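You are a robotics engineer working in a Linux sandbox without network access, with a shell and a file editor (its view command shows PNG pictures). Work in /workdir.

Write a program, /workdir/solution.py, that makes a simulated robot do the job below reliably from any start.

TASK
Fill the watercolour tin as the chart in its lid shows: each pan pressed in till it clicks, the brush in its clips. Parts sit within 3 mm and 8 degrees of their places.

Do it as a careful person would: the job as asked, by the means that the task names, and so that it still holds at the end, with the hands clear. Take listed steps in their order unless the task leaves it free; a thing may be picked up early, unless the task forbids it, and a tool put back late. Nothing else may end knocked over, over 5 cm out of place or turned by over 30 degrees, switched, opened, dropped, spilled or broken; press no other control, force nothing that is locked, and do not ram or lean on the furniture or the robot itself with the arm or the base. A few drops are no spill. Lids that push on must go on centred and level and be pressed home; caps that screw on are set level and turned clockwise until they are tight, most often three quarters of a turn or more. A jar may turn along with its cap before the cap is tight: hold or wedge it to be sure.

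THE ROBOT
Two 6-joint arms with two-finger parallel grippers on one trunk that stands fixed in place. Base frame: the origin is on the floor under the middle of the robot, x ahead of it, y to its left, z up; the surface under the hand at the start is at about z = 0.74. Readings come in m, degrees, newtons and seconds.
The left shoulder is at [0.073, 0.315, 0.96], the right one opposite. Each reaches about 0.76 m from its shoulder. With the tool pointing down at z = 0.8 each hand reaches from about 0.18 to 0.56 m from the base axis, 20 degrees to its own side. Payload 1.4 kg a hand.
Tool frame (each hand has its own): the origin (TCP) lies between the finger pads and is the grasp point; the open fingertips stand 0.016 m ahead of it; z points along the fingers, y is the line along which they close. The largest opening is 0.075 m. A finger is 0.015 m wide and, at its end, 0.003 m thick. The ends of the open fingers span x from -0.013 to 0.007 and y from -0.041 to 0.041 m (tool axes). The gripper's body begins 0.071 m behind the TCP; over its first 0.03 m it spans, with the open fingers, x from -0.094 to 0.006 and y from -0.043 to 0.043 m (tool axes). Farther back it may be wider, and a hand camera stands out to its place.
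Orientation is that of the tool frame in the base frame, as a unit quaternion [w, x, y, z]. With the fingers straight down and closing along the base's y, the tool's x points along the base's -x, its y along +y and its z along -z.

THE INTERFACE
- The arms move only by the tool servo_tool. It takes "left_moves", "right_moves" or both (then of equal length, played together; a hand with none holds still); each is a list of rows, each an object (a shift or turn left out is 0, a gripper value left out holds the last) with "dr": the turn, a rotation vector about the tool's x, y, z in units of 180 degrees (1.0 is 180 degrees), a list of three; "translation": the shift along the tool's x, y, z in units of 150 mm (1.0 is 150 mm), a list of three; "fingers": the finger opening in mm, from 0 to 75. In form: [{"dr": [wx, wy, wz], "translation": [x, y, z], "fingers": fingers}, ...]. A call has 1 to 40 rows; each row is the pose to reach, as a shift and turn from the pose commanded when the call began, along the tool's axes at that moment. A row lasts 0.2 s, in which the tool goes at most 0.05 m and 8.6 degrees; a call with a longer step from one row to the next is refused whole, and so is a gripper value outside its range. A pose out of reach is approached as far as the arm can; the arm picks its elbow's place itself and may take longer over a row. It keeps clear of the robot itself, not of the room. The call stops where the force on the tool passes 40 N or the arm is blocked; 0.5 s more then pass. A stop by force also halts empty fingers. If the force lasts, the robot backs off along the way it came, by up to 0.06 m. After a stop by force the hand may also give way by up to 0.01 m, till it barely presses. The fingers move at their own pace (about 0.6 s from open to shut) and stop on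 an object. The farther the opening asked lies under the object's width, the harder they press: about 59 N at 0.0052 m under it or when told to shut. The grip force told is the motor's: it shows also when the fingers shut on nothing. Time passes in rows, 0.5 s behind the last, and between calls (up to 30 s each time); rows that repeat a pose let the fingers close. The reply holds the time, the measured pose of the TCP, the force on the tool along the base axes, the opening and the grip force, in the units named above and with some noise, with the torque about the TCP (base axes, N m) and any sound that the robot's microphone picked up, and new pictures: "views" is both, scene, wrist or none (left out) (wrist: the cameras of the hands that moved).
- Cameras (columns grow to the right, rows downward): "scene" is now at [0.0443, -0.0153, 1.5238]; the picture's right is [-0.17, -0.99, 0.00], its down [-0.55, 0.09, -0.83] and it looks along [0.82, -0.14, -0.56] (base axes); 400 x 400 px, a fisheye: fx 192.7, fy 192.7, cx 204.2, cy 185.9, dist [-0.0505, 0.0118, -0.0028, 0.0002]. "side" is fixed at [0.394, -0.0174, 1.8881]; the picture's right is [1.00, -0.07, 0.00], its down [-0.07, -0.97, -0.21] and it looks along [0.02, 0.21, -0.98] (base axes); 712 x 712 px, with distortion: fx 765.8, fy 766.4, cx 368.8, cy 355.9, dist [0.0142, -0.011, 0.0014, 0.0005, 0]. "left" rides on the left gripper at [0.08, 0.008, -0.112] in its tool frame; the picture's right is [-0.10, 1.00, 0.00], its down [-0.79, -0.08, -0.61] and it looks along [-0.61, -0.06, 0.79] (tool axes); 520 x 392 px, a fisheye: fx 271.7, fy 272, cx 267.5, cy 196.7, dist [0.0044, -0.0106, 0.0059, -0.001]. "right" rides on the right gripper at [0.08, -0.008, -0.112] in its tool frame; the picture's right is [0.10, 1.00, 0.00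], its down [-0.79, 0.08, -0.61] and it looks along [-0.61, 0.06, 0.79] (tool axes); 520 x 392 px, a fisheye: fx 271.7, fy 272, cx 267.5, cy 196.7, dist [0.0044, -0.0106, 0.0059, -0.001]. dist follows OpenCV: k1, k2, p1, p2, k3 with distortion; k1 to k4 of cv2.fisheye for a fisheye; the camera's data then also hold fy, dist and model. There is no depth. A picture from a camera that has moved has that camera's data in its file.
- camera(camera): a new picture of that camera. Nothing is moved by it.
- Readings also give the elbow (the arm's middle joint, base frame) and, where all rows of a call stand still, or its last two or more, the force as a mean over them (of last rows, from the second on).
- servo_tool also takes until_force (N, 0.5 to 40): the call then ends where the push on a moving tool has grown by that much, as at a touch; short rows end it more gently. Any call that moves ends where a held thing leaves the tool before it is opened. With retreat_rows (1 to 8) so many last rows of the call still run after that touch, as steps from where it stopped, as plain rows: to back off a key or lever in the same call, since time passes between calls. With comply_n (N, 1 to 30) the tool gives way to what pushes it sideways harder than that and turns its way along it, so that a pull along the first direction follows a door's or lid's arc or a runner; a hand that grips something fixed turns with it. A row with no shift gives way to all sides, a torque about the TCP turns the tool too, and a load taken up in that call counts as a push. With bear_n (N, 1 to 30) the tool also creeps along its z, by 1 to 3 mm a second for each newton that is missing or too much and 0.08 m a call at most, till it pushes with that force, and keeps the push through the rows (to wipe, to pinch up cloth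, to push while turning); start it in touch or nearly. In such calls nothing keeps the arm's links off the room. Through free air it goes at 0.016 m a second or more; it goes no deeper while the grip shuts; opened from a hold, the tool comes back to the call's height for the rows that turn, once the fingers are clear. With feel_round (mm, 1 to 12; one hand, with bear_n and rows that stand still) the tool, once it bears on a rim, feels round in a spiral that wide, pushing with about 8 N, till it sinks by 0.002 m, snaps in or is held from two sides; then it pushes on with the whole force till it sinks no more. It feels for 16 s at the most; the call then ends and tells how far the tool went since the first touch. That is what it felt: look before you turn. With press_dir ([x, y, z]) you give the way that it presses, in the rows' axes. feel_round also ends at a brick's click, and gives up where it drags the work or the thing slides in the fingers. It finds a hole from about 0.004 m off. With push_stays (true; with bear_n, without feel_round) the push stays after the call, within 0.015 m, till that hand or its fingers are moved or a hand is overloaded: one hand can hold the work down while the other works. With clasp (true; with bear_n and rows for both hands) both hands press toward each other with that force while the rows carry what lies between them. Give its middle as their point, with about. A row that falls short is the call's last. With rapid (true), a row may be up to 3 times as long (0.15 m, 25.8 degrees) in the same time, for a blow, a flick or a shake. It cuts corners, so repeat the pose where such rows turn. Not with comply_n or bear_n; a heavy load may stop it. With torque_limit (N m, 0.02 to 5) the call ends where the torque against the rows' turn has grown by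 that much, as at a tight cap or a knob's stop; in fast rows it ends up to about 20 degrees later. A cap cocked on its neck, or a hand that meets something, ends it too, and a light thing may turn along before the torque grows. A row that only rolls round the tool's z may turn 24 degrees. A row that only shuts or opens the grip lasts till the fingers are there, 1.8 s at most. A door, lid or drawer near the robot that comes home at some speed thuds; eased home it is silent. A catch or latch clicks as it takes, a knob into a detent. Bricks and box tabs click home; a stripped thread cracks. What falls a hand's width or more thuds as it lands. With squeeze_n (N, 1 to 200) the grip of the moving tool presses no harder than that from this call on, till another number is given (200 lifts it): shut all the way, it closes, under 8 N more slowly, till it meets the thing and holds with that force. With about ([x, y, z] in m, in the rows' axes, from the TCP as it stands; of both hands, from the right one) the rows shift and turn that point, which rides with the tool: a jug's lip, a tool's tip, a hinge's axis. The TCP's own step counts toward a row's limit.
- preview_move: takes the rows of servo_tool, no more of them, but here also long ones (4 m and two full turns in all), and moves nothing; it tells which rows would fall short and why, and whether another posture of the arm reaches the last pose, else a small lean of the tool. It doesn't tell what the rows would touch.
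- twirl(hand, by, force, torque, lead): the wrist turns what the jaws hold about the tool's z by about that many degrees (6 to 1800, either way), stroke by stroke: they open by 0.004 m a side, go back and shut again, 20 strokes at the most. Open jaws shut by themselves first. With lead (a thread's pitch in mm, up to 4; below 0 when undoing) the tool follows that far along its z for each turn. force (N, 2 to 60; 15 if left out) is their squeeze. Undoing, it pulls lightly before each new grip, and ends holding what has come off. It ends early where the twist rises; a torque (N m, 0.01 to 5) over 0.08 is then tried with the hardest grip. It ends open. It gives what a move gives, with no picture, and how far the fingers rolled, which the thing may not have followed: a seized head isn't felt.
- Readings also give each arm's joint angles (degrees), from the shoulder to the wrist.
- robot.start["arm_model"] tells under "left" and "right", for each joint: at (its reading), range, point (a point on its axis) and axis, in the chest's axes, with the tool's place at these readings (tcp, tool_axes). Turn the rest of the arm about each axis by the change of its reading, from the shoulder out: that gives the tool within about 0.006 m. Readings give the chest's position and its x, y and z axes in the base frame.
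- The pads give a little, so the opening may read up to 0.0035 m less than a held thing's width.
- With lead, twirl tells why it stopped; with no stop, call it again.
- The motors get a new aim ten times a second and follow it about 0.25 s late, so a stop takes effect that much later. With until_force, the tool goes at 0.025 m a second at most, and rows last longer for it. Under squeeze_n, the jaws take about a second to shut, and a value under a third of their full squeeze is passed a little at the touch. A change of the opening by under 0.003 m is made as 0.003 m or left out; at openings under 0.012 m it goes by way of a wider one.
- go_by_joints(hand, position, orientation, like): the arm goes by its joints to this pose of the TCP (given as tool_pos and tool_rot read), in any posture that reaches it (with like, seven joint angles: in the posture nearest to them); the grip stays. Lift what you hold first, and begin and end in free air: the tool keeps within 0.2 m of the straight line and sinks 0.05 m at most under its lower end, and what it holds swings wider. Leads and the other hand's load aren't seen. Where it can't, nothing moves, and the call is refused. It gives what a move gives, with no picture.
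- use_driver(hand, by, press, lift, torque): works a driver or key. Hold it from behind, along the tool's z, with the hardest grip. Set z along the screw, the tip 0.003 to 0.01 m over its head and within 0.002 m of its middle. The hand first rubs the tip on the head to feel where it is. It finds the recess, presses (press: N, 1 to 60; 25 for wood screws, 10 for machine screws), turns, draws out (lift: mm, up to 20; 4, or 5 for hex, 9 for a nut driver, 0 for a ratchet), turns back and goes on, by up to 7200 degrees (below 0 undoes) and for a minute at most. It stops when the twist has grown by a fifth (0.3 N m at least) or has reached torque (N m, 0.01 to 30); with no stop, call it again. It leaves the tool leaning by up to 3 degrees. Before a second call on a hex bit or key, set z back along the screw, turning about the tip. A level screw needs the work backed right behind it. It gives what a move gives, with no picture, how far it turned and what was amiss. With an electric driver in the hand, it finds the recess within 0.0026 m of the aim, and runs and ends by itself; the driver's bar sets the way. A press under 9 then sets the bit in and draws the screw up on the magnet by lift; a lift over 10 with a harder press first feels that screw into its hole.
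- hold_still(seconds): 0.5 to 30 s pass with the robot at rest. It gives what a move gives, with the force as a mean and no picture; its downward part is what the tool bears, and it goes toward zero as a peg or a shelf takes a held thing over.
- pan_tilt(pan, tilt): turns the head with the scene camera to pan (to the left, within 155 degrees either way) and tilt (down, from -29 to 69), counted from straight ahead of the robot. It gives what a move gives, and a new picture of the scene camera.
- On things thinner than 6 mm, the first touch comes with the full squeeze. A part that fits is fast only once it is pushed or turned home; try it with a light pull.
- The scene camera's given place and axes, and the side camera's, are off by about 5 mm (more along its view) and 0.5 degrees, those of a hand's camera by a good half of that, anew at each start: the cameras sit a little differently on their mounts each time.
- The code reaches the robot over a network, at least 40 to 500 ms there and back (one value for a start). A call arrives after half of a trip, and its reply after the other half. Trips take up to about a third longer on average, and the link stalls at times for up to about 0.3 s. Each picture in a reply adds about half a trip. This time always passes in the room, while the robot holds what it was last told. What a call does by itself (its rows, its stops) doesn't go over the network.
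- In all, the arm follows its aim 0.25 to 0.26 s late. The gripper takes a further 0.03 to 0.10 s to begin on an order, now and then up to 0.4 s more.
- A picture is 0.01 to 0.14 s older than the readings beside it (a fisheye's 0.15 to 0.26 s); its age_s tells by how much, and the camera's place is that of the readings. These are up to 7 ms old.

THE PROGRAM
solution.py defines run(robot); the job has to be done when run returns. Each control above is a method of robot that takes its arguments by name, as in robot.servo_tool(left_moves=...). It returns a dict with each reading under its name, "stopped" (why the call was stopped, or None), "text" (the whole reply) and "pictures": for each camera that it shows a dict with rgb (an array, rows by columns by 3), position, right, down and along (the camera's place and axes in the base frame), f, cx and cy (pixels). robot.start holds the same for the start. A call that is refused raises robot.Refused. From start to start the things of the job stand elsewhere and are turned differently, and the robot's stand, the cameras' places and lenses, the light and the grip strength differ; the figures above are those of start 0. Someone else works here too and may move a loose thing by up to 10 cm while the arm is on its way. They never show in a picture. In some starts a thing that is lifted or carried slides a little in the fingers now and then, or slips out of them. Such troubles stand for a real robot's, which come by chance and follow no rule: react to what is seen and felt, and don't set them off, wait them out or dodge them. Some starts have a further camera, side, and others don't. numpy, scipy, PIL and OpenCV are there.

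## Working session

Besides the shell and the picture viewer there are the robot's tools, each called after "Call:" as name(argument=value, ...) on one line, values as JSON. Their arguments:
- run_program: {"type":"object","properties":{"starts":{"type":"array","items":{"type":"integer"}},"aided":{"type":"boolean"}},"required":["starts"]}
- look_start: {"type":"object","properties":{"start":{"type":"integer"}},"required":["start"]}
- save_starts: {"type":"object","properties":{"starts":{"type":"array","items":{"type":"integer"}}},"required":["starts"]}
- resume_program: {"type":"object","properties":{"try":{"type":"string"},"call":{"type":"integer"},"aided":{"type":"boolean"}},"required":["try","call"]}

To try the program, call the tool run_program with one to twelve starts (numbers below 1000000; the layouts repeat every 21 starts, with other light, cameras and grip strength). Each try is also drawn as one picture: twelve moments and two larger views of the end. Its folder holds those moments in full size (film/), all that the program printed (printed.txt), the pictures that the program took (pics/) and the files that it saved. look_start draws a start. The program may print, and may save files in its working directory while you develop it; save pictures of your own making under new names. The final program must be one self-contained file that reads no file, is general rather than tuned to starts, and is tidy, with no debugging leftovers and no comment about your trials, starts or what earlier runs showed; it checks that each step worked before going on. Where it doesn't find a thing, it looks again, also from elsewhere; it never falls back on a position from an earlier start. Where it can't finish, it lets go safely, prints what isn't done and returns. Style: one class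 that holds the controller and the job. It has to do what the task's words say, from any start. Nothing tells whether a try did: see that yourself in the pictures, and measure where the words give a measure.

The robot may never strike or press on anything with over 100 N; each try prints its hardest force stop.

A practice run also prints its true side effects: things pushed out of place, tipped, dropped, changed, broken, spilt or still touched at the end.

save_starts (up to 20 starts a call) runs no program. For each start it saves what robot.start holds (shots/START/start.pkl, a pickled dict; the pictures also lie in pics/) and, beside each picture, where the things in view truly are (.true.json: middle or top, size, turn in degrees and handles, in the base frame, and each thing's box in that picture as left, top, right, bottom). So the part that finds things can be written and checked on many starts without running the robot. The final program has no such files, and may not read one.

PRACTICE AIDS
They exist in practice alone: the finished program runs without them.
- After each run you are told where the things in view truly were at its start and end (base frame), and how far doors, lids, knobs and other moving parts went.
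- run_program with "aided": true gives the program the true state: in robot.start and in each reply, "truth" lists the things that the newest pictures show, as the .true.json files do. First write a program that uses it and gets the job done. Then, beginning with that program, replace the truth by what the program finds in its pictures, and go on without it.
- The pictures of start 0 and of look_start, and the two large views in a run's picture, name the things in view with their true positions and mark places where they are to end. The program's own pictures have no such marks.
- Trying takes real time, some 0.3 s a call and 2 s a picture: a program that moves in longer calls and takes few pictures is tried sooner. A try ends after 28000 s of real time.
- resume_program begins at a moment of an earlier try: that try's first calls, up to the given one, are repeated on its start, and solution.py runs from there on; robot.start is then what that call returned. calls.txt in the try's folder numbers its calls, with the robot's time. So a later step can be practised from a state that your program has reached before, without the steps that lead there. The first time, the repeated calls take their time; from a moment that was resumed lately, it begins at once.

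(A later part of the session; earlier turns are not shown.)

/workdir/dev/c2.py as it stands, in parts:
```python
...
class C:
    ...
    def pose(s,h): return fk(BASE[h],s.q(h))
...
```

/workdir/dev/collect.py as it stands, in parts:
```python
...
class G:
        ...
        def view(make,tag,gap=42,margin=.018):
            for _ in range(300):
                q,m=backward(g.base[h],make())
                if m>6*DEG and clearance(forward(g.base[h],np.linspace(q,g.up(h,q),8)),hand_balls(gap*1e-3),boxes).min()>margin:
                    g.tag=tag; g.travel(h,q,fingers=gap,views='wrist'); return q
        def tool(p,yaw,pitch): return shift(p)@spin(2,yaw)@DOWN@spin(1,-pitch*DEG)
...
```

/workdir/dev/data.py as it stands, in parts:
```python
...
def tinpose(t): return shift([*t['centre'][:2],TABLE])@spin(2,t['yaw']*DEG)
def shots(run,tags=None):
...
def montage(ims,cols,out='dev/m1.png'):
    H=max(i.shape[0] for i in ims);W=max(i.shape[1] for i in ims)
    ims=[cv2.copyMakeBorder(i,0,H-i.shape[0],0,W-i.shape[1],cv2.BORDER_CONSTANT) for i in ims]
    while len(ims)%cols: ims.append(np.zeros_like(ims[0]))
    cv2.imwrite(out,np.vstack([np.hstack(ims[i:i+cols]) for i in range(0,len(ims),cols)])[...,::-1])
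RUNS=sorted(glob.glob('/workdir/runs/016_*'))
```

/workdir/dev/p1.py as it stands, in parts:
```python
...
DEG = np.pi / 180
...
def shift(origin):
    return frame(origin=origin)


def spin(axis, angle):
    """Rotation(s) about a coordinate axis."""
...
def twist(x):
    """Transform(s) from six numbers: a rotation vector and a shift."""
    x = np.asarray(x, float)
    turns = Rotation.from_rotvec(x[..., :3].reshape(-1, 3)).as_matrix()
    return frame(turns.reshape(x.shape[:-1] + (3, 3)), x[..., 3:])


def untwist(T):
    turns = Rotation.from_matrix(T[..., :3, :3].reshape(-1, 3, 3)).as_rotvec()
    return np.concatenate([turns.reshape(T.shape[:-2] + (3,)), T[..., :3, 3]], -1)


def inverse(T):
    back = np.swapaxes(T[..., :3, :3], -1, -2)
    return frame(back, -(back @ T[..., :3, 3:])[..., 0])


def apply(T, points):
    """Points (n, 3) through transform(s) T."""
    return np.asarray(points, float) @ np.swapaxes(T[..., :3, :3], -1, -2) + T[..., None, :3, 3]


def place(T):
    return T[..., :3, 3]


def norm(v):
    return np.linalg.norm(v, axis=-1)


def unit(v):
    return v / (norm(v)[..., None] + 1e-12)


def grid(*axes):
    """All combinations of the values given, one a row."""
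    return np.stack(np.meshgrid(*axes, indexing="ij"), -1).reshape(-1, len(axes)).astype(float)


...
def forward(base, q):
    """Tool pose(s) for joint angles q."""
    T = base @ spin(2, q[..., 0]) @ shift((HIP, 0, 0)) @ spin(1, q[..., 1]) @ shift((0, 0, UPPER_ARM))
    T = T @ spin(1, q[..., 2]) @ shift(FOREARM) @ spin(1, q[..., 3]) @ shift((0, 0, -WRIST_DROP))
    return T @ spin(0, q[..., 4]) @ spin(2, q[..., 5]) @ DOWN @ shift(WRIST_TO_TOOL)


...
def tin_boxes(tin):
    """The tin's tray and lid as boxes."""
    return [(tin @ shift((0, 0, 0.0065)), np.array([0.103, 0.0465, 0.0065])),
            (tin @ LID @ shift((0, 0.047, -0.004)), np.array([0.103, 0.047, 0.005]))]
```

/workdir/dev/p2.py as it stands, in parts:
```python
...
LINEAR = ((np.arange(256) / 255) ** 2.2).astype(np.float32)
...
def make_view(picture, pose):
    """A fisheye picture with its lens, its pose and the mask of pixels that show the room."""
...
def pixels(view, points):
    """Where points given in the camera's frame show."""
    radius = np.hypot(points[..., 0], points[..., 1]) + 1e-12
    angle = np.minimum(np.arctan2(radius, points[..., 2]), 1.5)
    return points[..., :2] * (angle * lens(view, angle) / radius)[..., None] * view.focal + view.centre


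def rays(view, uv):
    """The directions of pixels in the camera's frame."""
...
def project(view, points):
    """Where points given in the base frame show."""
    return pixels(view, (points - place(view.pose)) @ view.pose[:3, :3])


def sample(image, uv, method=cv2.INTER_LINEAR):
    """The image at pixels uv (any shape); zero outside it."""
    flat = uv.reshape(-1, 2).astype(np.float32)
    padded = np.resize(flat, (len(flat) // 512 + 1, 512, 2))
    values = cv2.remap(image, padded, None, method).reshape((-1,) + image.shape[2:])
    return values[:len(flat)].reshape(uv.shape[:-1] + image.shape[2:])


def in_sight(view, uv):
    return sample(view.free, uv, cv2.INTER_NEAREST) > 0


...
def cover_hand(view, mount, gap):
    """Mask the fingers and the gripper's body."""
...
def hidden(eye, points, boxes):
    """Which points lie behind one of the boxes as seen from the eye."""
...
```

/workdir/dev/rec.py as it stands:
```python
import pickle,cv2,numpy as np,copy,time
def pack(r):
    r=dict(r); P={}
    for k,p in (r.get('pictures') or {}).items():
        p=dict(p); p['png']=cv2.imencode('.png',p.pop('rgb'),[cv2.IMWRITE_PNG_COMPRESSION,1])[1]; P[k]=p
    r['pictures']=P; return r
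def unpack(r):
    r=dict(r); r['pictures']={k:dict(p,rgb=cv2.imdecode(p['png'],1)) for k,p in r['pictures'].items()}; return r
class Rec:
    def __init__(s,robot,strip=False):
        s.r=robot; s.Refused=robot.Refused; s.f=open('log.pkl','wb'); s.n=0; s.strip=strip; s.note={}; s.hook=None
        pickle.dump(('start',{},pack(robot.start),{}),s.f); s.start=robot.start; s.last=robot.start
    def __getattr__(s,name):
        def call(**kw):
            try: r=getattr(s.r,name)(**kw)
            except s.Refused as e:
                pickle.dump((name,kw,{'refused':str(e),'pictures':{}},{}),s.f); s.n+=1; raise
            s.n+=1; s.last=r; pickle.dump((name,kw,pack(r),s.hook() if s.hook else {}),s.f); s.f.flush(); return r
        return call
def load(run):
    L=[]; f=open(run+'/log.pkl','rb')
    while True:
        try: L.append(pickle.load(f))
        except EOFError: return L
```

```bash
cd /workdir; cat >> dev/data.py <<'EOF'
def calibrated(run,tags=None):
    M=pickle.load(open('/workdir/dev/mounts.pkl','rb')); g,P=pickle.load(open('/workdir/dev/offs.pkl','rb')); V=shots(run,tags)
    for v in V:
        if v.h=='scene': continue
        p=P[run,v.h]; S=np.clip(v.lag/DEG/np.array([.4,1.3,.8,1,.8,.8]),-1,1)
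        v.tool=forward(BASE[v.h]@twist(np.r_[p[6:8]*DEG,0,p[8:]*1e-3]),v.q+(p[:6]+g*S)*DEG); v.pose=v.tool@M[run,v.h]
        v.free=make_view(v.pic,v.pose).free; cover_hand(v,M[run,v.h],v.gap)
    return V
def truepose(t): return shift(t['centre'])@spin(2,t['yaw']*DEG)
EOF
cat > dev/p3.py <<'EOF'
from p2 import *


# ---------------------------------------------------------------- the pans

PAN = np.array([0.0095, 0.015, 0.006])
CORNERS = grid((-1, 1), (-1, 1), (-1, 1))
FACES = np.array([[0, 1, 3, 2], [4, 6, 7, 5], [0, 4, 5, 1], [2, 3, 7, 6], [0, 2, 6, 4], [1, 5, 7, 3]])
PAN_BODY = CORNERS * (0.0095, 0.015, 0.0055) - (0, 0, 0.0005)
PAN_PAINT = CORNERS * (0.0083, 0.0138, 0.0005) + (0, 0, 0.0055)


def face_cover(corners, directions, blur):
    """How much each face of a box (corners in the camera's frame) covers each direction."""
    faces = corners[..., FACES, :]
    outward = np.cross(faces[..., 1, :] - faces[..., 0, :], faces[..., 2, :] - faces[..., 0, :])
    facing = (outward * faces[..., 0, :]).sum(-1) < 0
    borders = (unit(np.cross(np.roll(faces, -1, -2), faces)) * (0.85 / blur)).astype(np.float32)
    inside = np.tanh(borders @ directions.T)
    return np.prod(np.maximum(inside[..., :2, :] + inside[..., 2:, :], 0), -2) * (facing / np.float32(4))[..., None]


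def pan_patch(view, pose, ring):
    """The pixels in and around a pan (camera frame): directions, colours, and sectors for the background."""
    outline = pixels(view, apply(pose, CORNERS * PAN))
    mask = np.zeros_like(view.free)
    hull = cv2.convexHull(np.round(outline).astype(np.int32))
    cv2.fillConvexPoly(mask, hull, 1)
    cv2.polylines(mask, [hull], True, 1, 2 * ring)
    rows, columns = np.nonzero(mask & view.free)
    uv = np.stack([columns, rows], 1)
    bearing = np.arctan2(*(uv - outline.mean(0)).T) * 6 / np.pi
    sectors = np.maximum(1 - np.abs((bearing - np.arange(12)[:, None] + 6) % 12 - 6), 0)
    return rays(view, uv).astype(np.float32), view.light[rows, columns], sectors.astype(np.float32)


def draw_pan(patch, poses, blur):
    """Draw a pan at each pose, each face in the colour that fits best. Gives misfits, colours and areas."""
    directions, seen, sectors = patch
    body, paint = (face_cover(apply(poses, box), directions, blur) for box in (PAN_BODY, PAN_PAINT))
    body[:, 5] = np.maximum(body[:, 5] - paint.sum(1), 0)
    layers = np.concatenate([body, paint[:, :4].sum(1, keepdims=True), paint[:, 5:]], 1)
    layers = np.concatenate([layers, sectors * np.maximum(1 - layers.sum(1, keepdims=True), 0)], 1)
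    weight = 1 / np.sqrt(seen.mean(1) + 0.03)
    A, wanted = layers * weight, seen * weight[:, None]
    colours = np.linalg.solve(A @ A.swapaxes(1, 2) + 0.01 * np.eye(20, dtype=np.float32), A @ wanted)
    return (A.swapaxes(1, 2) @ colours - wanted).reshape(len(poses), -1), colours, layers.sum(-1)
EOF
cat > dev/pb2.py <<'EOF'
from data import *
import p3,time
from p3 import *
def shape(g):
    hx,hy,top,px,py,tap=g*1e-3
    B=CORNERS*(hx,hy,1); B[:,2]=np.where(CORNERS[:,2]>0,top,-.006); B[:,:2]-=tap*CORNERS[:,:2]*(CORNERS[:,2:]<0)
    P=CORNERS*(px,py,1); P[:,2]=np.where(CORNERS[:,2]>0,.006,top); p3.PAN_BODY,p3.PAN_PAINT=B,P
obs=[]
for run in RUNS:
    for v in calibrated(run,('close','survey')):
        for nm,t in v.T.items():
            if not nm.endswith(' pan') or t['tilt']>2: continue
            P=inverse(v.pose)@truepose(t); uv=pixels(v,apply(P,CORNERS*PAN*1.3))
            if in_sight(v,uv).all() and norm(place(P))<.235 and not hidden(place(v.pose),apply(truepose(t),CORNERS*PAN*1.3),tin_boxes(tinpose(v.T['watercolour tin']))).any(): obs.append(dict(v=v,nm=nm,P=P,P0=P,sig=1.3))
print(len(obs)); g=np.array([9.5,15,5,8.3,13.8,0]); t0=time.time()
for it in range(11):
    n=6; H=np.zeros((n+7*len(obs),)*2); b=np.zeros(len(H)); sc=np.r_[[DEG]*3,[1e-3]*3]
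    for j,o in enumerate(obs):
        shape(g); patch=pan_patch(o['v'],o['P'],4 if it<4 else 3); sig=(o['sig'] if it>2 else 2.2)/272
        R=draw_pan(patch,o['P']@twist(np.vstack([np.zeros(6),.1*np.diag(sc)])),sig)[0]; r=R[0]; cols=[]
        for e in np.eye(n):
            if it<5: cols.append(0*r); continue
            shape(g+.05*e); cols.append((draw_pan(patch,o['P'][None],sig)[0][0]-r)/.05)
        shape(g); J=np.stack(cols+list((R[1:]-r)/.1)+[(draw_pan(patch,o['P'][None],sig+.05/272)[0][0]-r)/.05*(it>2)],1).astype(float)
        w=1/(.04**2+r**2)/10; idx=np.r_[np.arange(n),n+7*j+np.arange(7)]; H[np.ix_(idx,idx)]+=J.T@(J*w[:,None]); b[idx]-=J.T@(r*w); o['rms']=r.std()
        d=untwist(inverse(o['P0'])@o['P'])/sc; pr=np.r_[1/.5**2,1/.5**2,1/3**2,1/9,1/9,1/1.**2]; H[idx[n:-1],idx[n:-1]]+=pr; b[idx[n:-1]]-=pr*d
    x=np.linalg.solve(H+.1*np.eye(len(H)),b); g+=x[:n]
    for j,o in enumerate(obs): y=x[n+7*j:][:7]; o['P']=o['P']@twist(y[:6]*sc); o['sig']=max(.5,o['sig']+y[6])
    if it>4: print(g,time.time()-t0)
D=np.array([untwist(inverse(o['P0'])@o['P'])/sc for o in obs]); print(D.mean(0),D.std(0)); print(np.percentile([o['sig'] for o in obs],[10,50,90]),np.percentile([o['rms'] for o in obs],[10,50,90]))
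ims=[]
for o in obs[::max(1,len(obs)//24)][:24]:
    v=o['v']; shape(g); patch=pan_patch(v,o['P'],3); r,c,a=draw_pan(patch,o['P'][None],o['sig']/272); px=np.round(pixels(v,patch[0])).astype(int)
    im=v.rgb.copy(); im[px[:,1],px[:,0]]=255*np.clip(patch[1]+r.reshape(-1,3)*np.sqrt(patch[1].mean(1)+.03)[:,None],0,1)**(1/2.2); u=px.mean(0)
    ims.append(cv2.resize(np.hstack([cv2.getRectSubPix(a,(64,64),(int(u[0])+.5,int(u[1])+.5)) for a in(v.rgb,im)]),None,fx=3,fy=3,interpolation=0))
montage(ims,4)
EOF
python3 dev/pb2.py
```

```text
126
[ 9.47 14.98  4.88  8.3  13.82  0.19] 5.287991762161255
[ 9.44 14.96  4.76  8.29 13.86  0.29] 6.551543951034546
[ 9.42 14.94  4.65  8.29 13.89  0.36] 7.784580707550049
[ 9.41 14.93  4.54  8.3  13.91  0.41] 9.0318603515625
[ 9.41 14.93  4.45  8.3  13.93  0.45] 10.44335651397705
[ 9.4  14.92  4.38  8.3  13.95  0.49] 11.732702255249023
[-0.06 -0.06 -0.06  0.56  0.52 -0.24] [0.6  1.01 0.86 1.62 1.48 2.46]
[0.6  1.11 1.74] [0.04 0.07 0.13]
```

View /workdir/dev/m1.png

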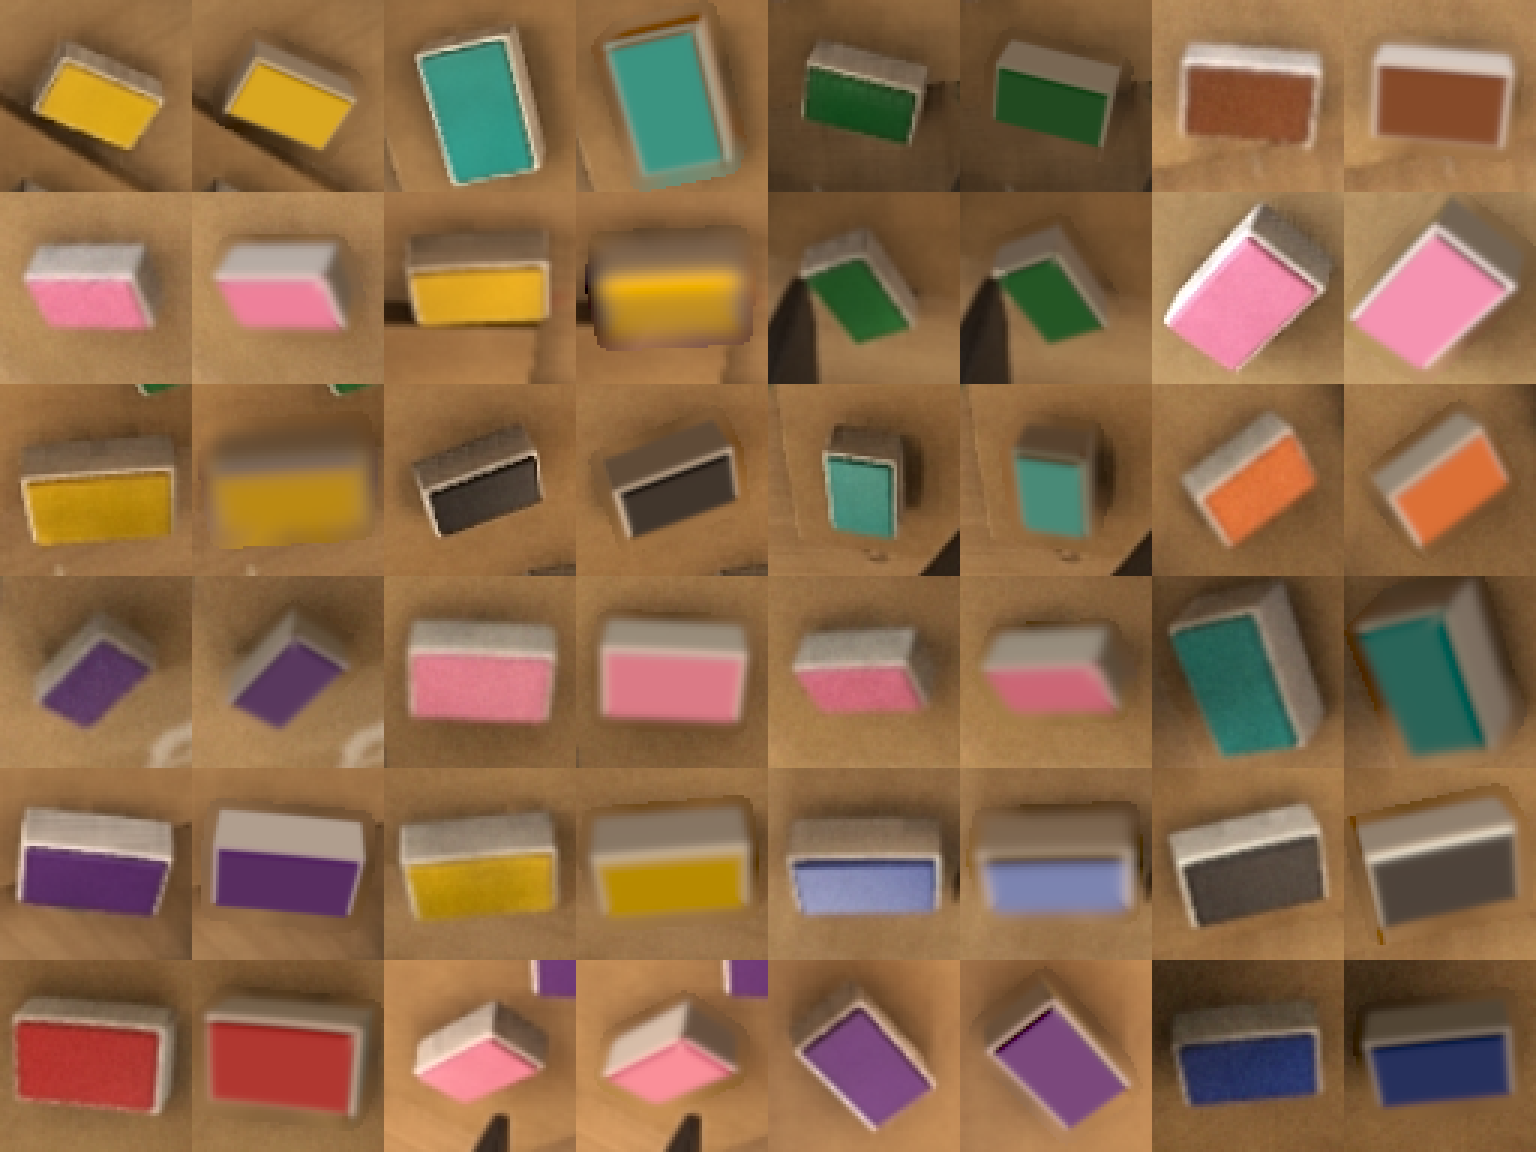

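```bash
cd /workdir; python3 - <<'EOF'
s=open('dev/pb2.py').read()
s=s.replace("print(len(obs)); g=np.array([9.5,15,5,8.3,13.8,0]); t0=time.time()","""print(len(obs)); g=np.array([9.5,15,4.5,8.3,13.8,0]); t0=time.time(); shape(g)
for o in obs:
    for st,ring in((2,8),(1,4)):
        S=grid(np.arange(-3,4),np.arange(-3,4))*st/272 if st==2 else grid(np.arange(-1,2),np.arange(-1,2))/272
        Ps=twist(np.c_[S,np.zeros((len(S),4))])@o['P']; o['P']=Ps[(draw_pan(pan_patch(o['v'],o['P'],ring),Ps,1.2/272)[0]**2).sum(1).argmin()]
    o['sig']=1.
""")
s=s.replace("range(11)","range(16)").replace("4 if it<4 else 3","3").replace("else 2.2","else 1.").replace("w=1/(.04**2+r**2)/10","w=1/(.15**2+r**2)").replace("1/9,1/9,1/1.**2]","1/25,1/25,1/4.**2]")
s=s.replace("H[idx[n:-1],idx[n:-1]]+=pr; b[idx[n:-1]]-=pr*d","H[idx[n:-1],idx[n:-1]]+=pr; b[idx[n:-1]]-=pr*d\n        dz=(place(o['v'].pose@o['P'])[2]-place(o['v'].pose@o['P0'])[2])*1e3; H[idx[n+5],idx[n+5]]+=1; b[idx[n+5]]-=dz")
s+="\npickle.dump([(o['v'].run,o['v'].i,o['nm'],o['P'],o['P0'],o['sig'],o['rms']) for o in obs],open('dev/pb2.pkl','wb'))\n"
open('dev/pb2.py','w').write(s)
EOF
python3 dev/pb2.py
```

```text
126
[ 9.5  15.02  4.34  8.34 13.95  0.33] 9.648243427276611
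[ 9.47 15.    4.22  8.35 14.02  0.43] 10.843735218048096
[ 9.46 14.99  4.17  8.35 14.05  0.48] 12.216059446334839
[ 9.45 14.98  4.12  8.34 14.08  0.49] 13.51934027671814
[ 9.44 14.96  4.08  8.33 14.1   0.49] 14.731145858764648
[ 9.43 14.96  4.05  8.33 14.12  0.48] 16.009766340255737
[ 9.43 14.95  4.02  8.32 14.13  0.47] 17.20535945892334
[ 9.42 14.95  4.    8.32 14.14  0.46] 18.54249882698059
[ 9.42 14.95  3.99  8.31 14.15  0.46] 19.75343632698059
[ 9.42 14.94  3.98  8.31 14.15  0.45] 21.006227016448975
[ 9.42 14.94  3.97  8.31 14.16  0.45] 22.219879627227783
[-0.14 -0.06 -0.31  0.04  0.78 -1.16] [0.99 1.15 0.78 2.38 1.98 2.07]
[0.5  0.84 1.23] [0.04 0.06 0.08]
```

View /workdir/dev/m1.png

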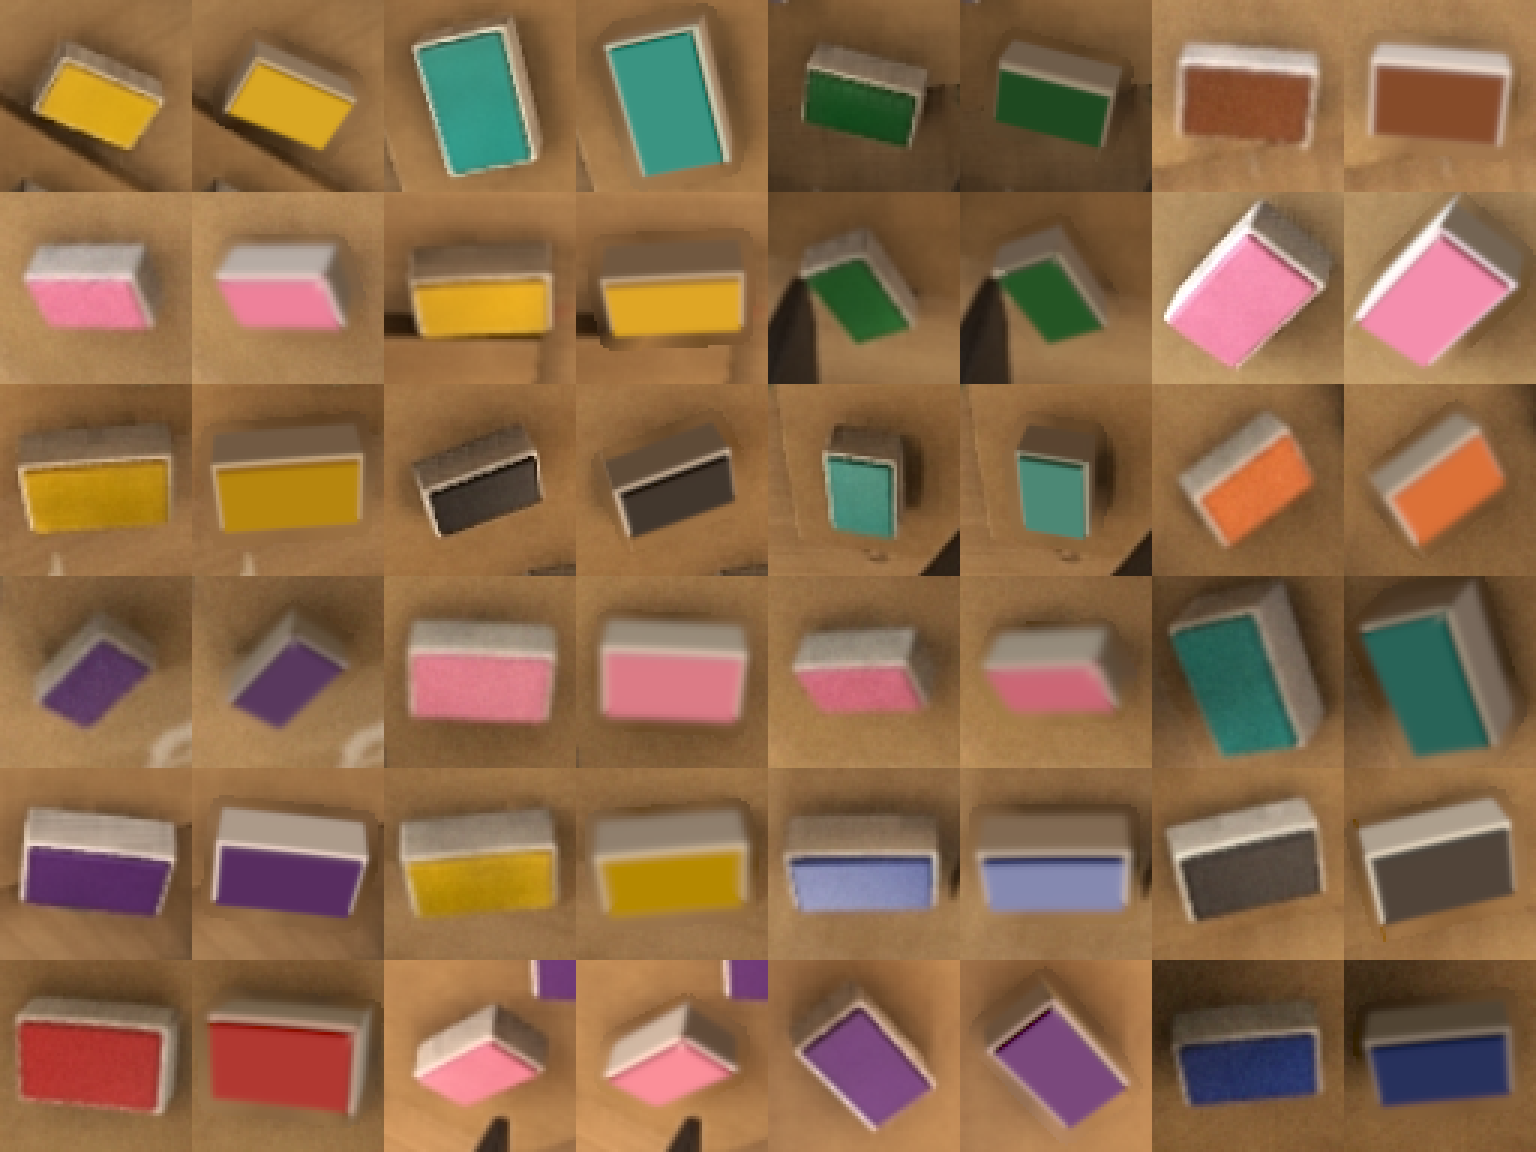

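```bash
cd /workdir; cat > dev/pb3.py <<'EOF'
from data import *
import p3,time,sys
from p3 import *
def shape(g):
    hx,hy,top,px,py,tap=np.array(g)*1e-3
    B=CORNERS*(hx,hy,1); B[:,2]=np.where(CORNERS[:,2]>0,top,-.006); B[:,:2]-=tap*CORNERS[:,:2]*(CORNERS[:,2:]<0)
    P=CORNERS*(px,py,1); P[:,2]=np.where(CORNERS[:,2]>0,.006,top); p3.PAN_BODY,p3.PAN_PAINT=B,P
O=pickle.load(open('dev/pb2.pkl','rb')); V={(v.run,v.i):v for run in RUNS for v in calibrated(run,('close','survey'))}
O=[o for o in O if norm(place(o[3]))<.205]; print(len(O))
sc=np.r_[[DEG]*3,[1e-3]*3]
def fit(v,P,P0,sig,tiltsd,fixsig=None):
    sig=fixsig or sig
    for it in range(8):
        patch=pan_patch(v,P,3); R=draw_pan(patch,P@twist(np.vstack([np.zeros(6),.1*np.diag(sc)])),sig/272)[0]; r=R[0]
        J=np.stack(list((R[1:]-r)/.1)+[(draw_pan(patch,P[None],(sig+.05)/272)[0][0]-r)/.05*(fixsig is None)],1).astype(float); w=1/(.15**2+r**2)
        d=np.r_[untwist(inverse(P0)@P)/sc,0]; pr=np.r_[tiltsd**-2,tiltsd**-2,.01,.01,.01,.01,1]
        x=-np.linalg.solve(J.T@(J*w[:,None])+np.diag(pr),J.T@(r*w)+pr*d)*(1.4 if it<6 else 1); P=P@twist(x[:6]*sc); sig=max(.45,sig+x[6])
    return P,r.std()
def test(name,g,gamma=1.,tiltsd=.05,fixsig=None,pre=0):
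    shape(g); E=[]
    for run,i,nm,P,P0,sig,rms in O:
        v=V[run,i]; v.light=LINEAR[v.rgb]**gamma
        if pre: v.light=cv2.GaussianBlur(v.light,(0,0),pre)
        P,rms=fit(v,P,P0,sig,tiltsd,fixsig); E.append([*(untwist(inverse(P0)@P)/sc),rms])
    E=np.array(E); key=[o[:2] for o in O]; pairs=[E[a,5]-E[b,5] for a in range(len(O)) for b in range(a) if key[a]==key[b]]
    print(name,g,'z mean %.2f sd %.2f | pair sd/1.41 %.2f mad %.2f (n=%d)'%(E[:,5].mean(),E[:,5].std(),np.std(pairs)/1.41,np.median(np.abs(pairs))*1.05,len(pairs)),'rot sd',E[:,:3].std(0),'rms %.4f'%E[:,6].mean()); return E
if __name__=='__main__':
    g=[9.5,15,4,8.35,14.2,.4]
    E=test('lin',g); test('g.7',g,.7); test('g.45',g,.45); test('notap',[9.5,15,4,8.35,14.2,0]); test('notap.45',[9.5,15,4,8.35,14.2,0],.45); test('pre',g,pre=.7,fixsig=1.1);test('pre.45',g,.45,pre=.7,fixsig=1.1); test('free',g,tiltsd=20); test('free.45',g,.45,tiltsd=20)
    for o,e in zip(O,E): print(o[0][-2:],V[o[:2]].h[0],o[1],o[2][:5],'%.3f'%norm(place(o[3])),e)
EOF
python3 dev/pb3.py
```

```text
88
lin [9.5, 15, 4, 8.35, 14.2, 0.4] z mean -1.92 sd 2.36 | pair sd/1.41 1.63 mad 1.54 (n=45) rot sd [0.03 0.04 0.62] rms 0.0599
g.7 [9.5, 15, 4, 8.35, 14.2, 0.4] z mean -1.70 sd 2.17 | pair sd/1.41 1.35 mad 1.22 (n=45) rot sd [0.03 0.04 0.58] rms 0.0539
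g.45 [9.5, 15, 4, 8.35, 14.2, 0.4] z mean -1.62 sd 2.18 | pair sd/1.41 1.32 mad 1.36 (n=45) rot sd [0.02 0.03 0.55] rms 0.0451
notap [9.5, 15, 4, 8.35, 14.2, 0] z mean -2.36 sd 2.39 | pair sd/1.41 1.78 mad 1.67 (n=45) rot sd [0.03 0.05 0.64] rms 0.0612
notap.45 [9.5, 15, 4, 8.35, 14.2, 0] z mean -2.15 sd 2.09 | pair sd/1.41 1.25 mad 1.41 (n=45) rot sd [0.02 0.03 0.56] rms 0.0454
pre [9.5, 15, 4, 8.35, 14.2, 0.4] z mean -2.02 sd 2.41 | pair sd/1.41 1.72 mad 1.59 (n=45) rot sd [0.03 0.03 0.63] rms 0.0496
pre.45 [9.5, 15, 4, 8.35, 14.2, 0.4] z mean -1.82 sd 2.28 | pair sd/1.41 1.54 mad 1.36 (n=45) rot sd [0.02 0.02 0.58] rms 0.0372
free [9.5, 15, 4, 8.35, 14.2, 0.4] z mean -1.87 sd 2.61 | pair sd/1.41 1.97 mad 1.64 (n=45) rot sd [1.94 1.92 1.15] rms 0.0578
free.45 [9.5, 15, 4, 8.35, 14.2, 0.4] z mean -1.50 sd 2.14 | pair sd/1.41 1.48 mad 1.26 (n=45) rot sd [1.78 1.7  1.03] rms 0.0437
27 l 10 gambo 0.193 [ 0.01  0.04  0.22  1.52  1.48 -2.32  0.06]
27 l 12 gambo 0.185 [-0.01  0.02  0.01 -0.13  0.82 -0.92  0.07]
27 l 13 turqu 0.173 [-0.01  0.03 -0.25  0.98  4.6  -0.93  0.07]
27 l 15 gambo 0.168 [ 0.03  0.03 -0.01  0.54  0.53 -1.57  0.06]
27 l 15 lampb 0.179 [ 0.    0.   -0.31  0.67  0.73 -1.39  0.05]
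27 l 16 cobal 0.202 [ 0.01 -0.01 -0.62  2.62 -0.55 -5.76  0.06]
27 l 16 turqu 0.183 [-0.01 -0.01 -0.61  1.34  1.17 -1.25  0.05]
27 r 44 mauve 0.185 [-0.06 -0.04 -0.18 -2.01 -0.58  1.01  0.08]
27 r 45 mauve 0.181 [-0.04 -0.01 -0.89 -0.2   0.55 -2.26  0.06]
27 r 46 umber 0.185 [-0.03 -0.   -0.05  0.48  2.05 -0.09  0.05]
27 r 46 rose  0.195 [ 0.03 -0.02 -0.44 -1.64  1.16 -6.12  0.05]
27 r 47 mauve 0.177 [-0.01  0.03 -0.18 -3.    1.84 -2.21  0.06]
27 r 47 rose  0.189 [-0.    0.03 -0.52 -1.49 -1.92 -0.65  0.05]
27 r 48 mauve 0.156 [-0.07 -0.05 -0.3   0.71  3.07 -3.57  0.07]
27 r 49 mauve 0.174 [-0.05 -0.01 -0.18 -1.43  2.04 -2.68  0.06]
28 l 12 gambo 0.183 [ 0.01 -0.09  0.17  0.19 -0.96 -3.74  0.08]
28 l 13 gambo 0.178 [-0.01  0.   -1.16  4.02 -3.24 -4.65  0.06]
28 l 13 crims 0.180 [ 0.01  0.   -0.45  1.71  3.14 -2.51  0.06]
28 l 14 cobal 0.185 [ 0.01 -0.02 -0.23 -0.32 -1.53 -2.3   0.04]
28 l 14 lampb 0.166 [ 0.01  0.03  0.08 -0.54 -1.39 -1.91  0.07]
28 l 14 turqu 0.194 [-0.01  0.    0.65 -1.23 -0.18 -1.78  0.03]
28 r 42 cadmi 0.179 [-0.03  0.02  0.23  0.02 -1.78 -1.01  0.08]
28 r 43 rose  0.166 [-0.06 -0.11  0.19 -1.52  3.64 -2.65  0.08]
28 r 44 rose  0.173 [ 0.    0.03  0.13 -1.02  2.28 -1.28  0.08]
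28 r 45 cadmi 0.170 [-0.05  0.06  0.58  0.28 -2.33 -0.89  0.1 ]
30 l 12 gambo 0.171 [ 0.05  0.01 -1.09 -5.74 -0.31 -0.59  0.07]
30 l 12 virid 0.139 [-0.04  0.02 -0.59 -0.13  3.29  3.48  0.08]
30 l 12 turqu 0.187 [-0.01 -0.01 -0.95  3.85  5.11 -1.59  0.06]
30 l 13 crims 0.172 [ 0.01  0.    0.63 -3.15  2.13  1.11  0.09]
30 l 13 virid 0.144 [-0.05  0.23 -0.12 -0.55  2.49  3.4   0.1 ]
30 l 15 gambo 0.203 [-0.04 -0.   -0.11 -6.22  2.91 -0.48  0.06]
30 l 15 crims 0.167 [-0.   -0.01 -0.13  1.38  3.43  1.89  0.1 ]
30 l 15 virid 0.179 [ 0.03  0.02 -0.59  1.52  4.26  2.15  0.08]
30 l 16 lampb 0.174 [ 0.01 -0.04 -0.34 -3.12 -0.2   0.76  0.07]
30 l 17 lampb 0.179 [ 0.02 -0.05 -0.73 -1.35  1.77 -1.92  0.09]
30 l 17 turqu 0.187 [-0.01  0.   -0.81  2.04  2.76  0.46  0.07]
30 r 45 cadmi 0.182 [-0.01 -0.   -1.03  4.17  0.05 -3.64  0.05]
30 r 45 rose  0.196 [ 0.02  0.02 -1.44 -3.91  2.55 -3.74  0.06]
30 r 46 mauve 0.189 [-0.03 -0.01  0.07  1.15 -0.89  0.4   0.04]
30 r 46 umber 0.180 [ 0.06 -0.03 -0.36  0.91 -1.39  3.75  0.04]
30 r 47 cadmi 0.185 [-0.01 -0.   -0.25  1.94 -3.08 -7.87  0.05]
30 r 47 umber 0.191 [-0.01 -0.01 -0.37  1.68 -0.23 -2.37  0.04]
30 r 48 cadmi 0.187 [-0.   -0.01 -0.39  3.22  2.5  -3.93  0.05]
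30 r 48 umber 0.148 [-0.05 -0.01 -0.5  -0.72 -0.03 -0.62  0.04]
30 r 48 rose  0.180 [ 0.    0.02 -0.41 -2.73 -0.02 -3.22  0.04]
30 r 49 cadmi 0.174 [ 0.02  0.02 -0.13 -3.56 -1.53 -3.48  0.04]
30 r 49 rose  0.195 [-0.   -0.02 -0.22  4.12  2.6  -3.84  0.03]
30 r 50 cadmi 0.190 [-0.05 -0.01 -3.03  5.52 -0.27 -3.5   0.05]
34 l 14 cobal 0.181 [ 0.01 -0.   -0.62  1.8   0.21 -4.6   0.03]
34 l 14 turqu 0.198 [-0.01  0.01  1.01 -1.68  5.11 -9.98  0.06]
34 l 15 turqu 0.162 [ 0.    0.01  0.31  1.74  4.15 -7.27  0.05]
34 l 16 crims 0.170 [-0.03  0.03 -0.19  0.41 -0.49 -2.79  0.06]
34 r 44 cadmi 0.186 [ 0.01 -0.03 -0.09 -2.93 -0.09 -0.45  0.07]
34 r 45 mauve 0.173 [-0.04 -0.05 -0.12  2.64 -0.52 -1.06  0.06]
34 r 45 rose  0.173 [-0.02 -0.02 -0.32 -2.13  4.61 -2.99  0.06]
34 r 47 rose  0.184 [-0.02  0.02  0.16 -2.52  0.75 -1.76  0.06]
34 r 49 rose  0.191 [-0.   -0.    0.04  4.22  2.74 -2.99  0.05]
36 l 12 gambo 0.172 [ 0.03  0.02 -1.63 -4.87 -0.46 -1.78  0.07]
36 l 12 virid 0.142 [-0.01 -0.06  0.28  2.24 -0.24 -0.21  0.06]
36 l 12 turqu 0.147 [ 0.02  0.01  0.04  0.01  2.71 -1.2   0.08]
36 l 13 turqu 0.184 [ 0.01 -0.07 -0.17 -1.44  1.14 -2.97  0.06]
36 l 14 crims 0.159 [ 0.    0.01  0.64  1.19  1.48 -0.17  0.07]
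36 l 14 cobal 0.173 [-0.02  0.02 -0.48  4.43 -1.73 -0.95  0.07]
36 l 15 gambo 0.193 [ 0.01  0.02 -0.21 -2.66 -2.71 -0.13  0.05]
36 l 15 crims 0.150 [-0.01  0.02  0.46 -2.07 -0.57  0.21  0.06]
36 l 15 virid 0.181 [-0.04 -0.05  0.37  2.94  0.78  0.38  0.05]
36 l 15 lampb 0.174 [-0.03  0.05  0.87 -1.78 -0.49  1.34  0.05]
36 l 16 crims 0.159 [ 0.07 -0.01  0.43 -2.35 -1.71 -0.5   0.06]
36 l 16 virid 0.190 [-0.03 -0.05  0.31  3.35  2.1  -0.09  0.05]
36 l 16 lampb 0.179 [-0.02  0.02  0.35 -2.37 -1.68  0.96  0.04]
36 l 17 crims 0.169 [ 0.01 -0.03  0.47  1.7  -1.73 -2.26  0.05]
36 l 17 turqu 0.183 [-0.01  0.    0.42  0.82 -0.39 -0.54  0.05]
36 r 45 umber 0.167 [-0.02 -0.06  0.6   4.22  1.1  -4.44  0.07]
36 r 46 mauve 0.176 [ 0.08  0.04 -0.6  -3.33  1.2  -4.26  0.08]
36 r 47 umber 0.183 [-0.   -0.02  0.61  5.04 -0.09 -4.23  0.07]
36 r 48 mauve 0.195 [ 0.04  0.02 -0.27 -0.76  0.57 -3.87  0.06]
36 r 48 umber 0.200 [-0.05 -0.04  1.52  1.63  3.34 -5.21  0.1 ]
36 r 49 mauve 0.189 [-0.01 -0.01  0.43  1.93  3.77 -5.24  0.07]
36 r 49 rose  0.201 [-0.02 -0.01  1.18  2.86  1.55 -4.11  0.07]
37 l 12 gambo 0.176 [ 0.01 -0.04  0.03  0.13 -1.75 -2.73  0.06]
37 l 14 cobal 0.178 [ 0.   -0.01  0.07  2.56  0.73 -3.25  0.05]
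37 l 15 virid 0.187 [-0.01  0.    0.15 -0.68 -2.09 -2.51  0.04]
37 l 15 lampb 0.181 [ 0.04  0.02 -0.16 -2.91 -1.29  0.32  0.05]
37 l 16 gambo 0.174 [ 0.   -0.01 -0.03  6.08 -3.65 -3.07  0.04]
37 l 16 virid 0.147 [ 0.01  0.01 -0.42 -2.93 -2.82 -2.45  0.03]
37 l 16 lampb 0.165 [-0.01  0.   -0.68 -3.51 -1.88 -0.89  0.04]
37 r 44 rose  0.175 [ 0.01 -0.02  0.23  2.89 -1.   -1.93  0.06]
37 r 45 rose  0.192 [ 0.01 -0.    0.18  2.06  0.67 -2.04  0.03]
```

```bash
cd /workdir; cat > dev/col1.py <<'EOF'
from data import *
import p3
from p3 import *
p3.PAN_BODY=CORNERS*(.0095,.015,.005)-(0,0,.001); p3.PAN_PAINT=CORNERS*(.0083,.0141,.001)+(0,0,.005)
out=[]
for run in RUNS:
    for v in calibrated(run,('close','survey','tin','finger')):
        P=grid(np.arange(.28,.63,.005),np.arange(-.35,.45,.005),[TABLE]); uv=project(v,P); tin=tinpose(v.T['watercolour tin'])
        ok=in_sight(v,uv)&~hidden(place(v.pose),P,tin_boxes(tin))&(norm(P-place(v.pose))<.35)
        if ok.sum()<200: continue
        wood=np.median(sample(v.light,uv[ok]),0)
        for nm,t in v.T.items():
            if not nm.endswith(' pan') or t['tilt']>2: continue
            P=inverse(v.pose)@truepose(t); uv=pixels(v,apply(P,CORNERS*PAN*1.2))
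            if in_sight(v,uv).all() and norm(place(P))<.33 and not hidden(place(v.pose),apply(truepose(t),CORNERS*PAN*1.3),tin_boxes(tin)).any():
                for S,ring in((grid(np.arange(-2,3),np.arange(-2,3))*2/272,6),(grid(np.arange(-1,2),np.arange(-1,2))/272,4)):
                    Ps=twist(np.c_[S,np.zeros((len(S),4))])@P; r,c,a=draw_pan(pan_patch(v,P,ring),Ps,1/272); k=(r**2).sum(1).argmin(); P=Ps[k]
                c,a=c[k],a[k]
                out.append(dict(run=run[-2:],h=v.h,i=v.i,nm=nm[:-4],paint=c[7],sides=c[:4][a[:4]>40],ring=np.median(c[8:],0),wood=wood,d=norm(place(P))))
pickle.dump(out,open('dev/col1.pkl','wb')); print(len(out))
EOF
python3 dev/col1.py; cat > dev/col2.py <<'EOF'
from data import *
O=pickle.load(open('dev/col1.pkl','rb'))
W=np.array([o['wood'] for o in O]); print('wood',np.percentile(W,[2,50,98],axis=0),np.percentile(W/W[:,1:2],[2,50,98],axis=0))
WOOD=np.array([1.62,1,.42])*.36
names=sorted({o['nm'] for o in O}); im=np.full((760,1520,3),128,np.uint8)
def feat(c):
    c=np.maximum(c,1e-3)**(1/2.2); s=c.sum(-1); return (c[...,0]-c[...,1])/s,(c[...,0]+c[...,1]-2*c[...,2])/s/1.73,np.log(c.max(-1))
def dot(c,col,r=3):
    a,b,l=feat(c); cv2.circle(im,(int(330+700*a),int(380-700*b)),r,col,-1); cv2.circle(im,(int(1140+np.arctan2(b,a)*115),int(200-350*l)),r,col,-1)
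for o in O:
    n=WOOD/o['wood']; 
    for s in o['sides']: dot(s*n,(255,255,255),1)
    dot(o['ring']*n,(200,160,100),1)
for nm in names:
    C=np.array([o['paint']*WOOD/o['wood'] for o in O if o['nm']==nm]); m=np.median(C,0); print(nm,len(C),np.round(255*np.clip(m,0,9)**(1/2.2)),'dark',np.round(255*np.clip(np.percentile(C,15,axis=0),0,9)**(1/2.2)))
    for c in C: dot(c,tuple((255*np.clip(m,0,1)**(1/2.2)).tolist()))
cv2.imwrite('dev/m1.png',im[...,::-1])
EOF
python3 dev/col2.py
```

```text
308
wood [[0.24 0.12 0.04]
 [0.38 0.19 0.07]
 [0.63 0.35 0.15]] [[1.58 1.   0.32]
 [1.92 1.   0.37]
 [2.1  1.   0.46]]
cadmium 21 [271. 142.  61.] dark [248. 127.  32.]
cobalt 39 [ 64.  85. 170.] dark [ 53.  73. 152.]
crimson 24 [223.  72.  64.] dark [200.  52.  47.]
gamboge 32 [267. 219.  52.] dark [248. 200.  25.]
lampblack 25 [65. 62. 56.] dark [52. 47. 42.]
mauve 29 [125.  76. 154.] dark [112.  62. 135.]
rose 52 [266. 163. 188.] dark [253. 148. 175.]
turquoise 32 [ 67. 171. 161.] dark [ 42. 130. 120.]
umber 35 [153.  95.  62.] dark [142.  87.  50.]
viridian 19 [ 59. 139.  69.] dark [ 50. 124.  58.]
```

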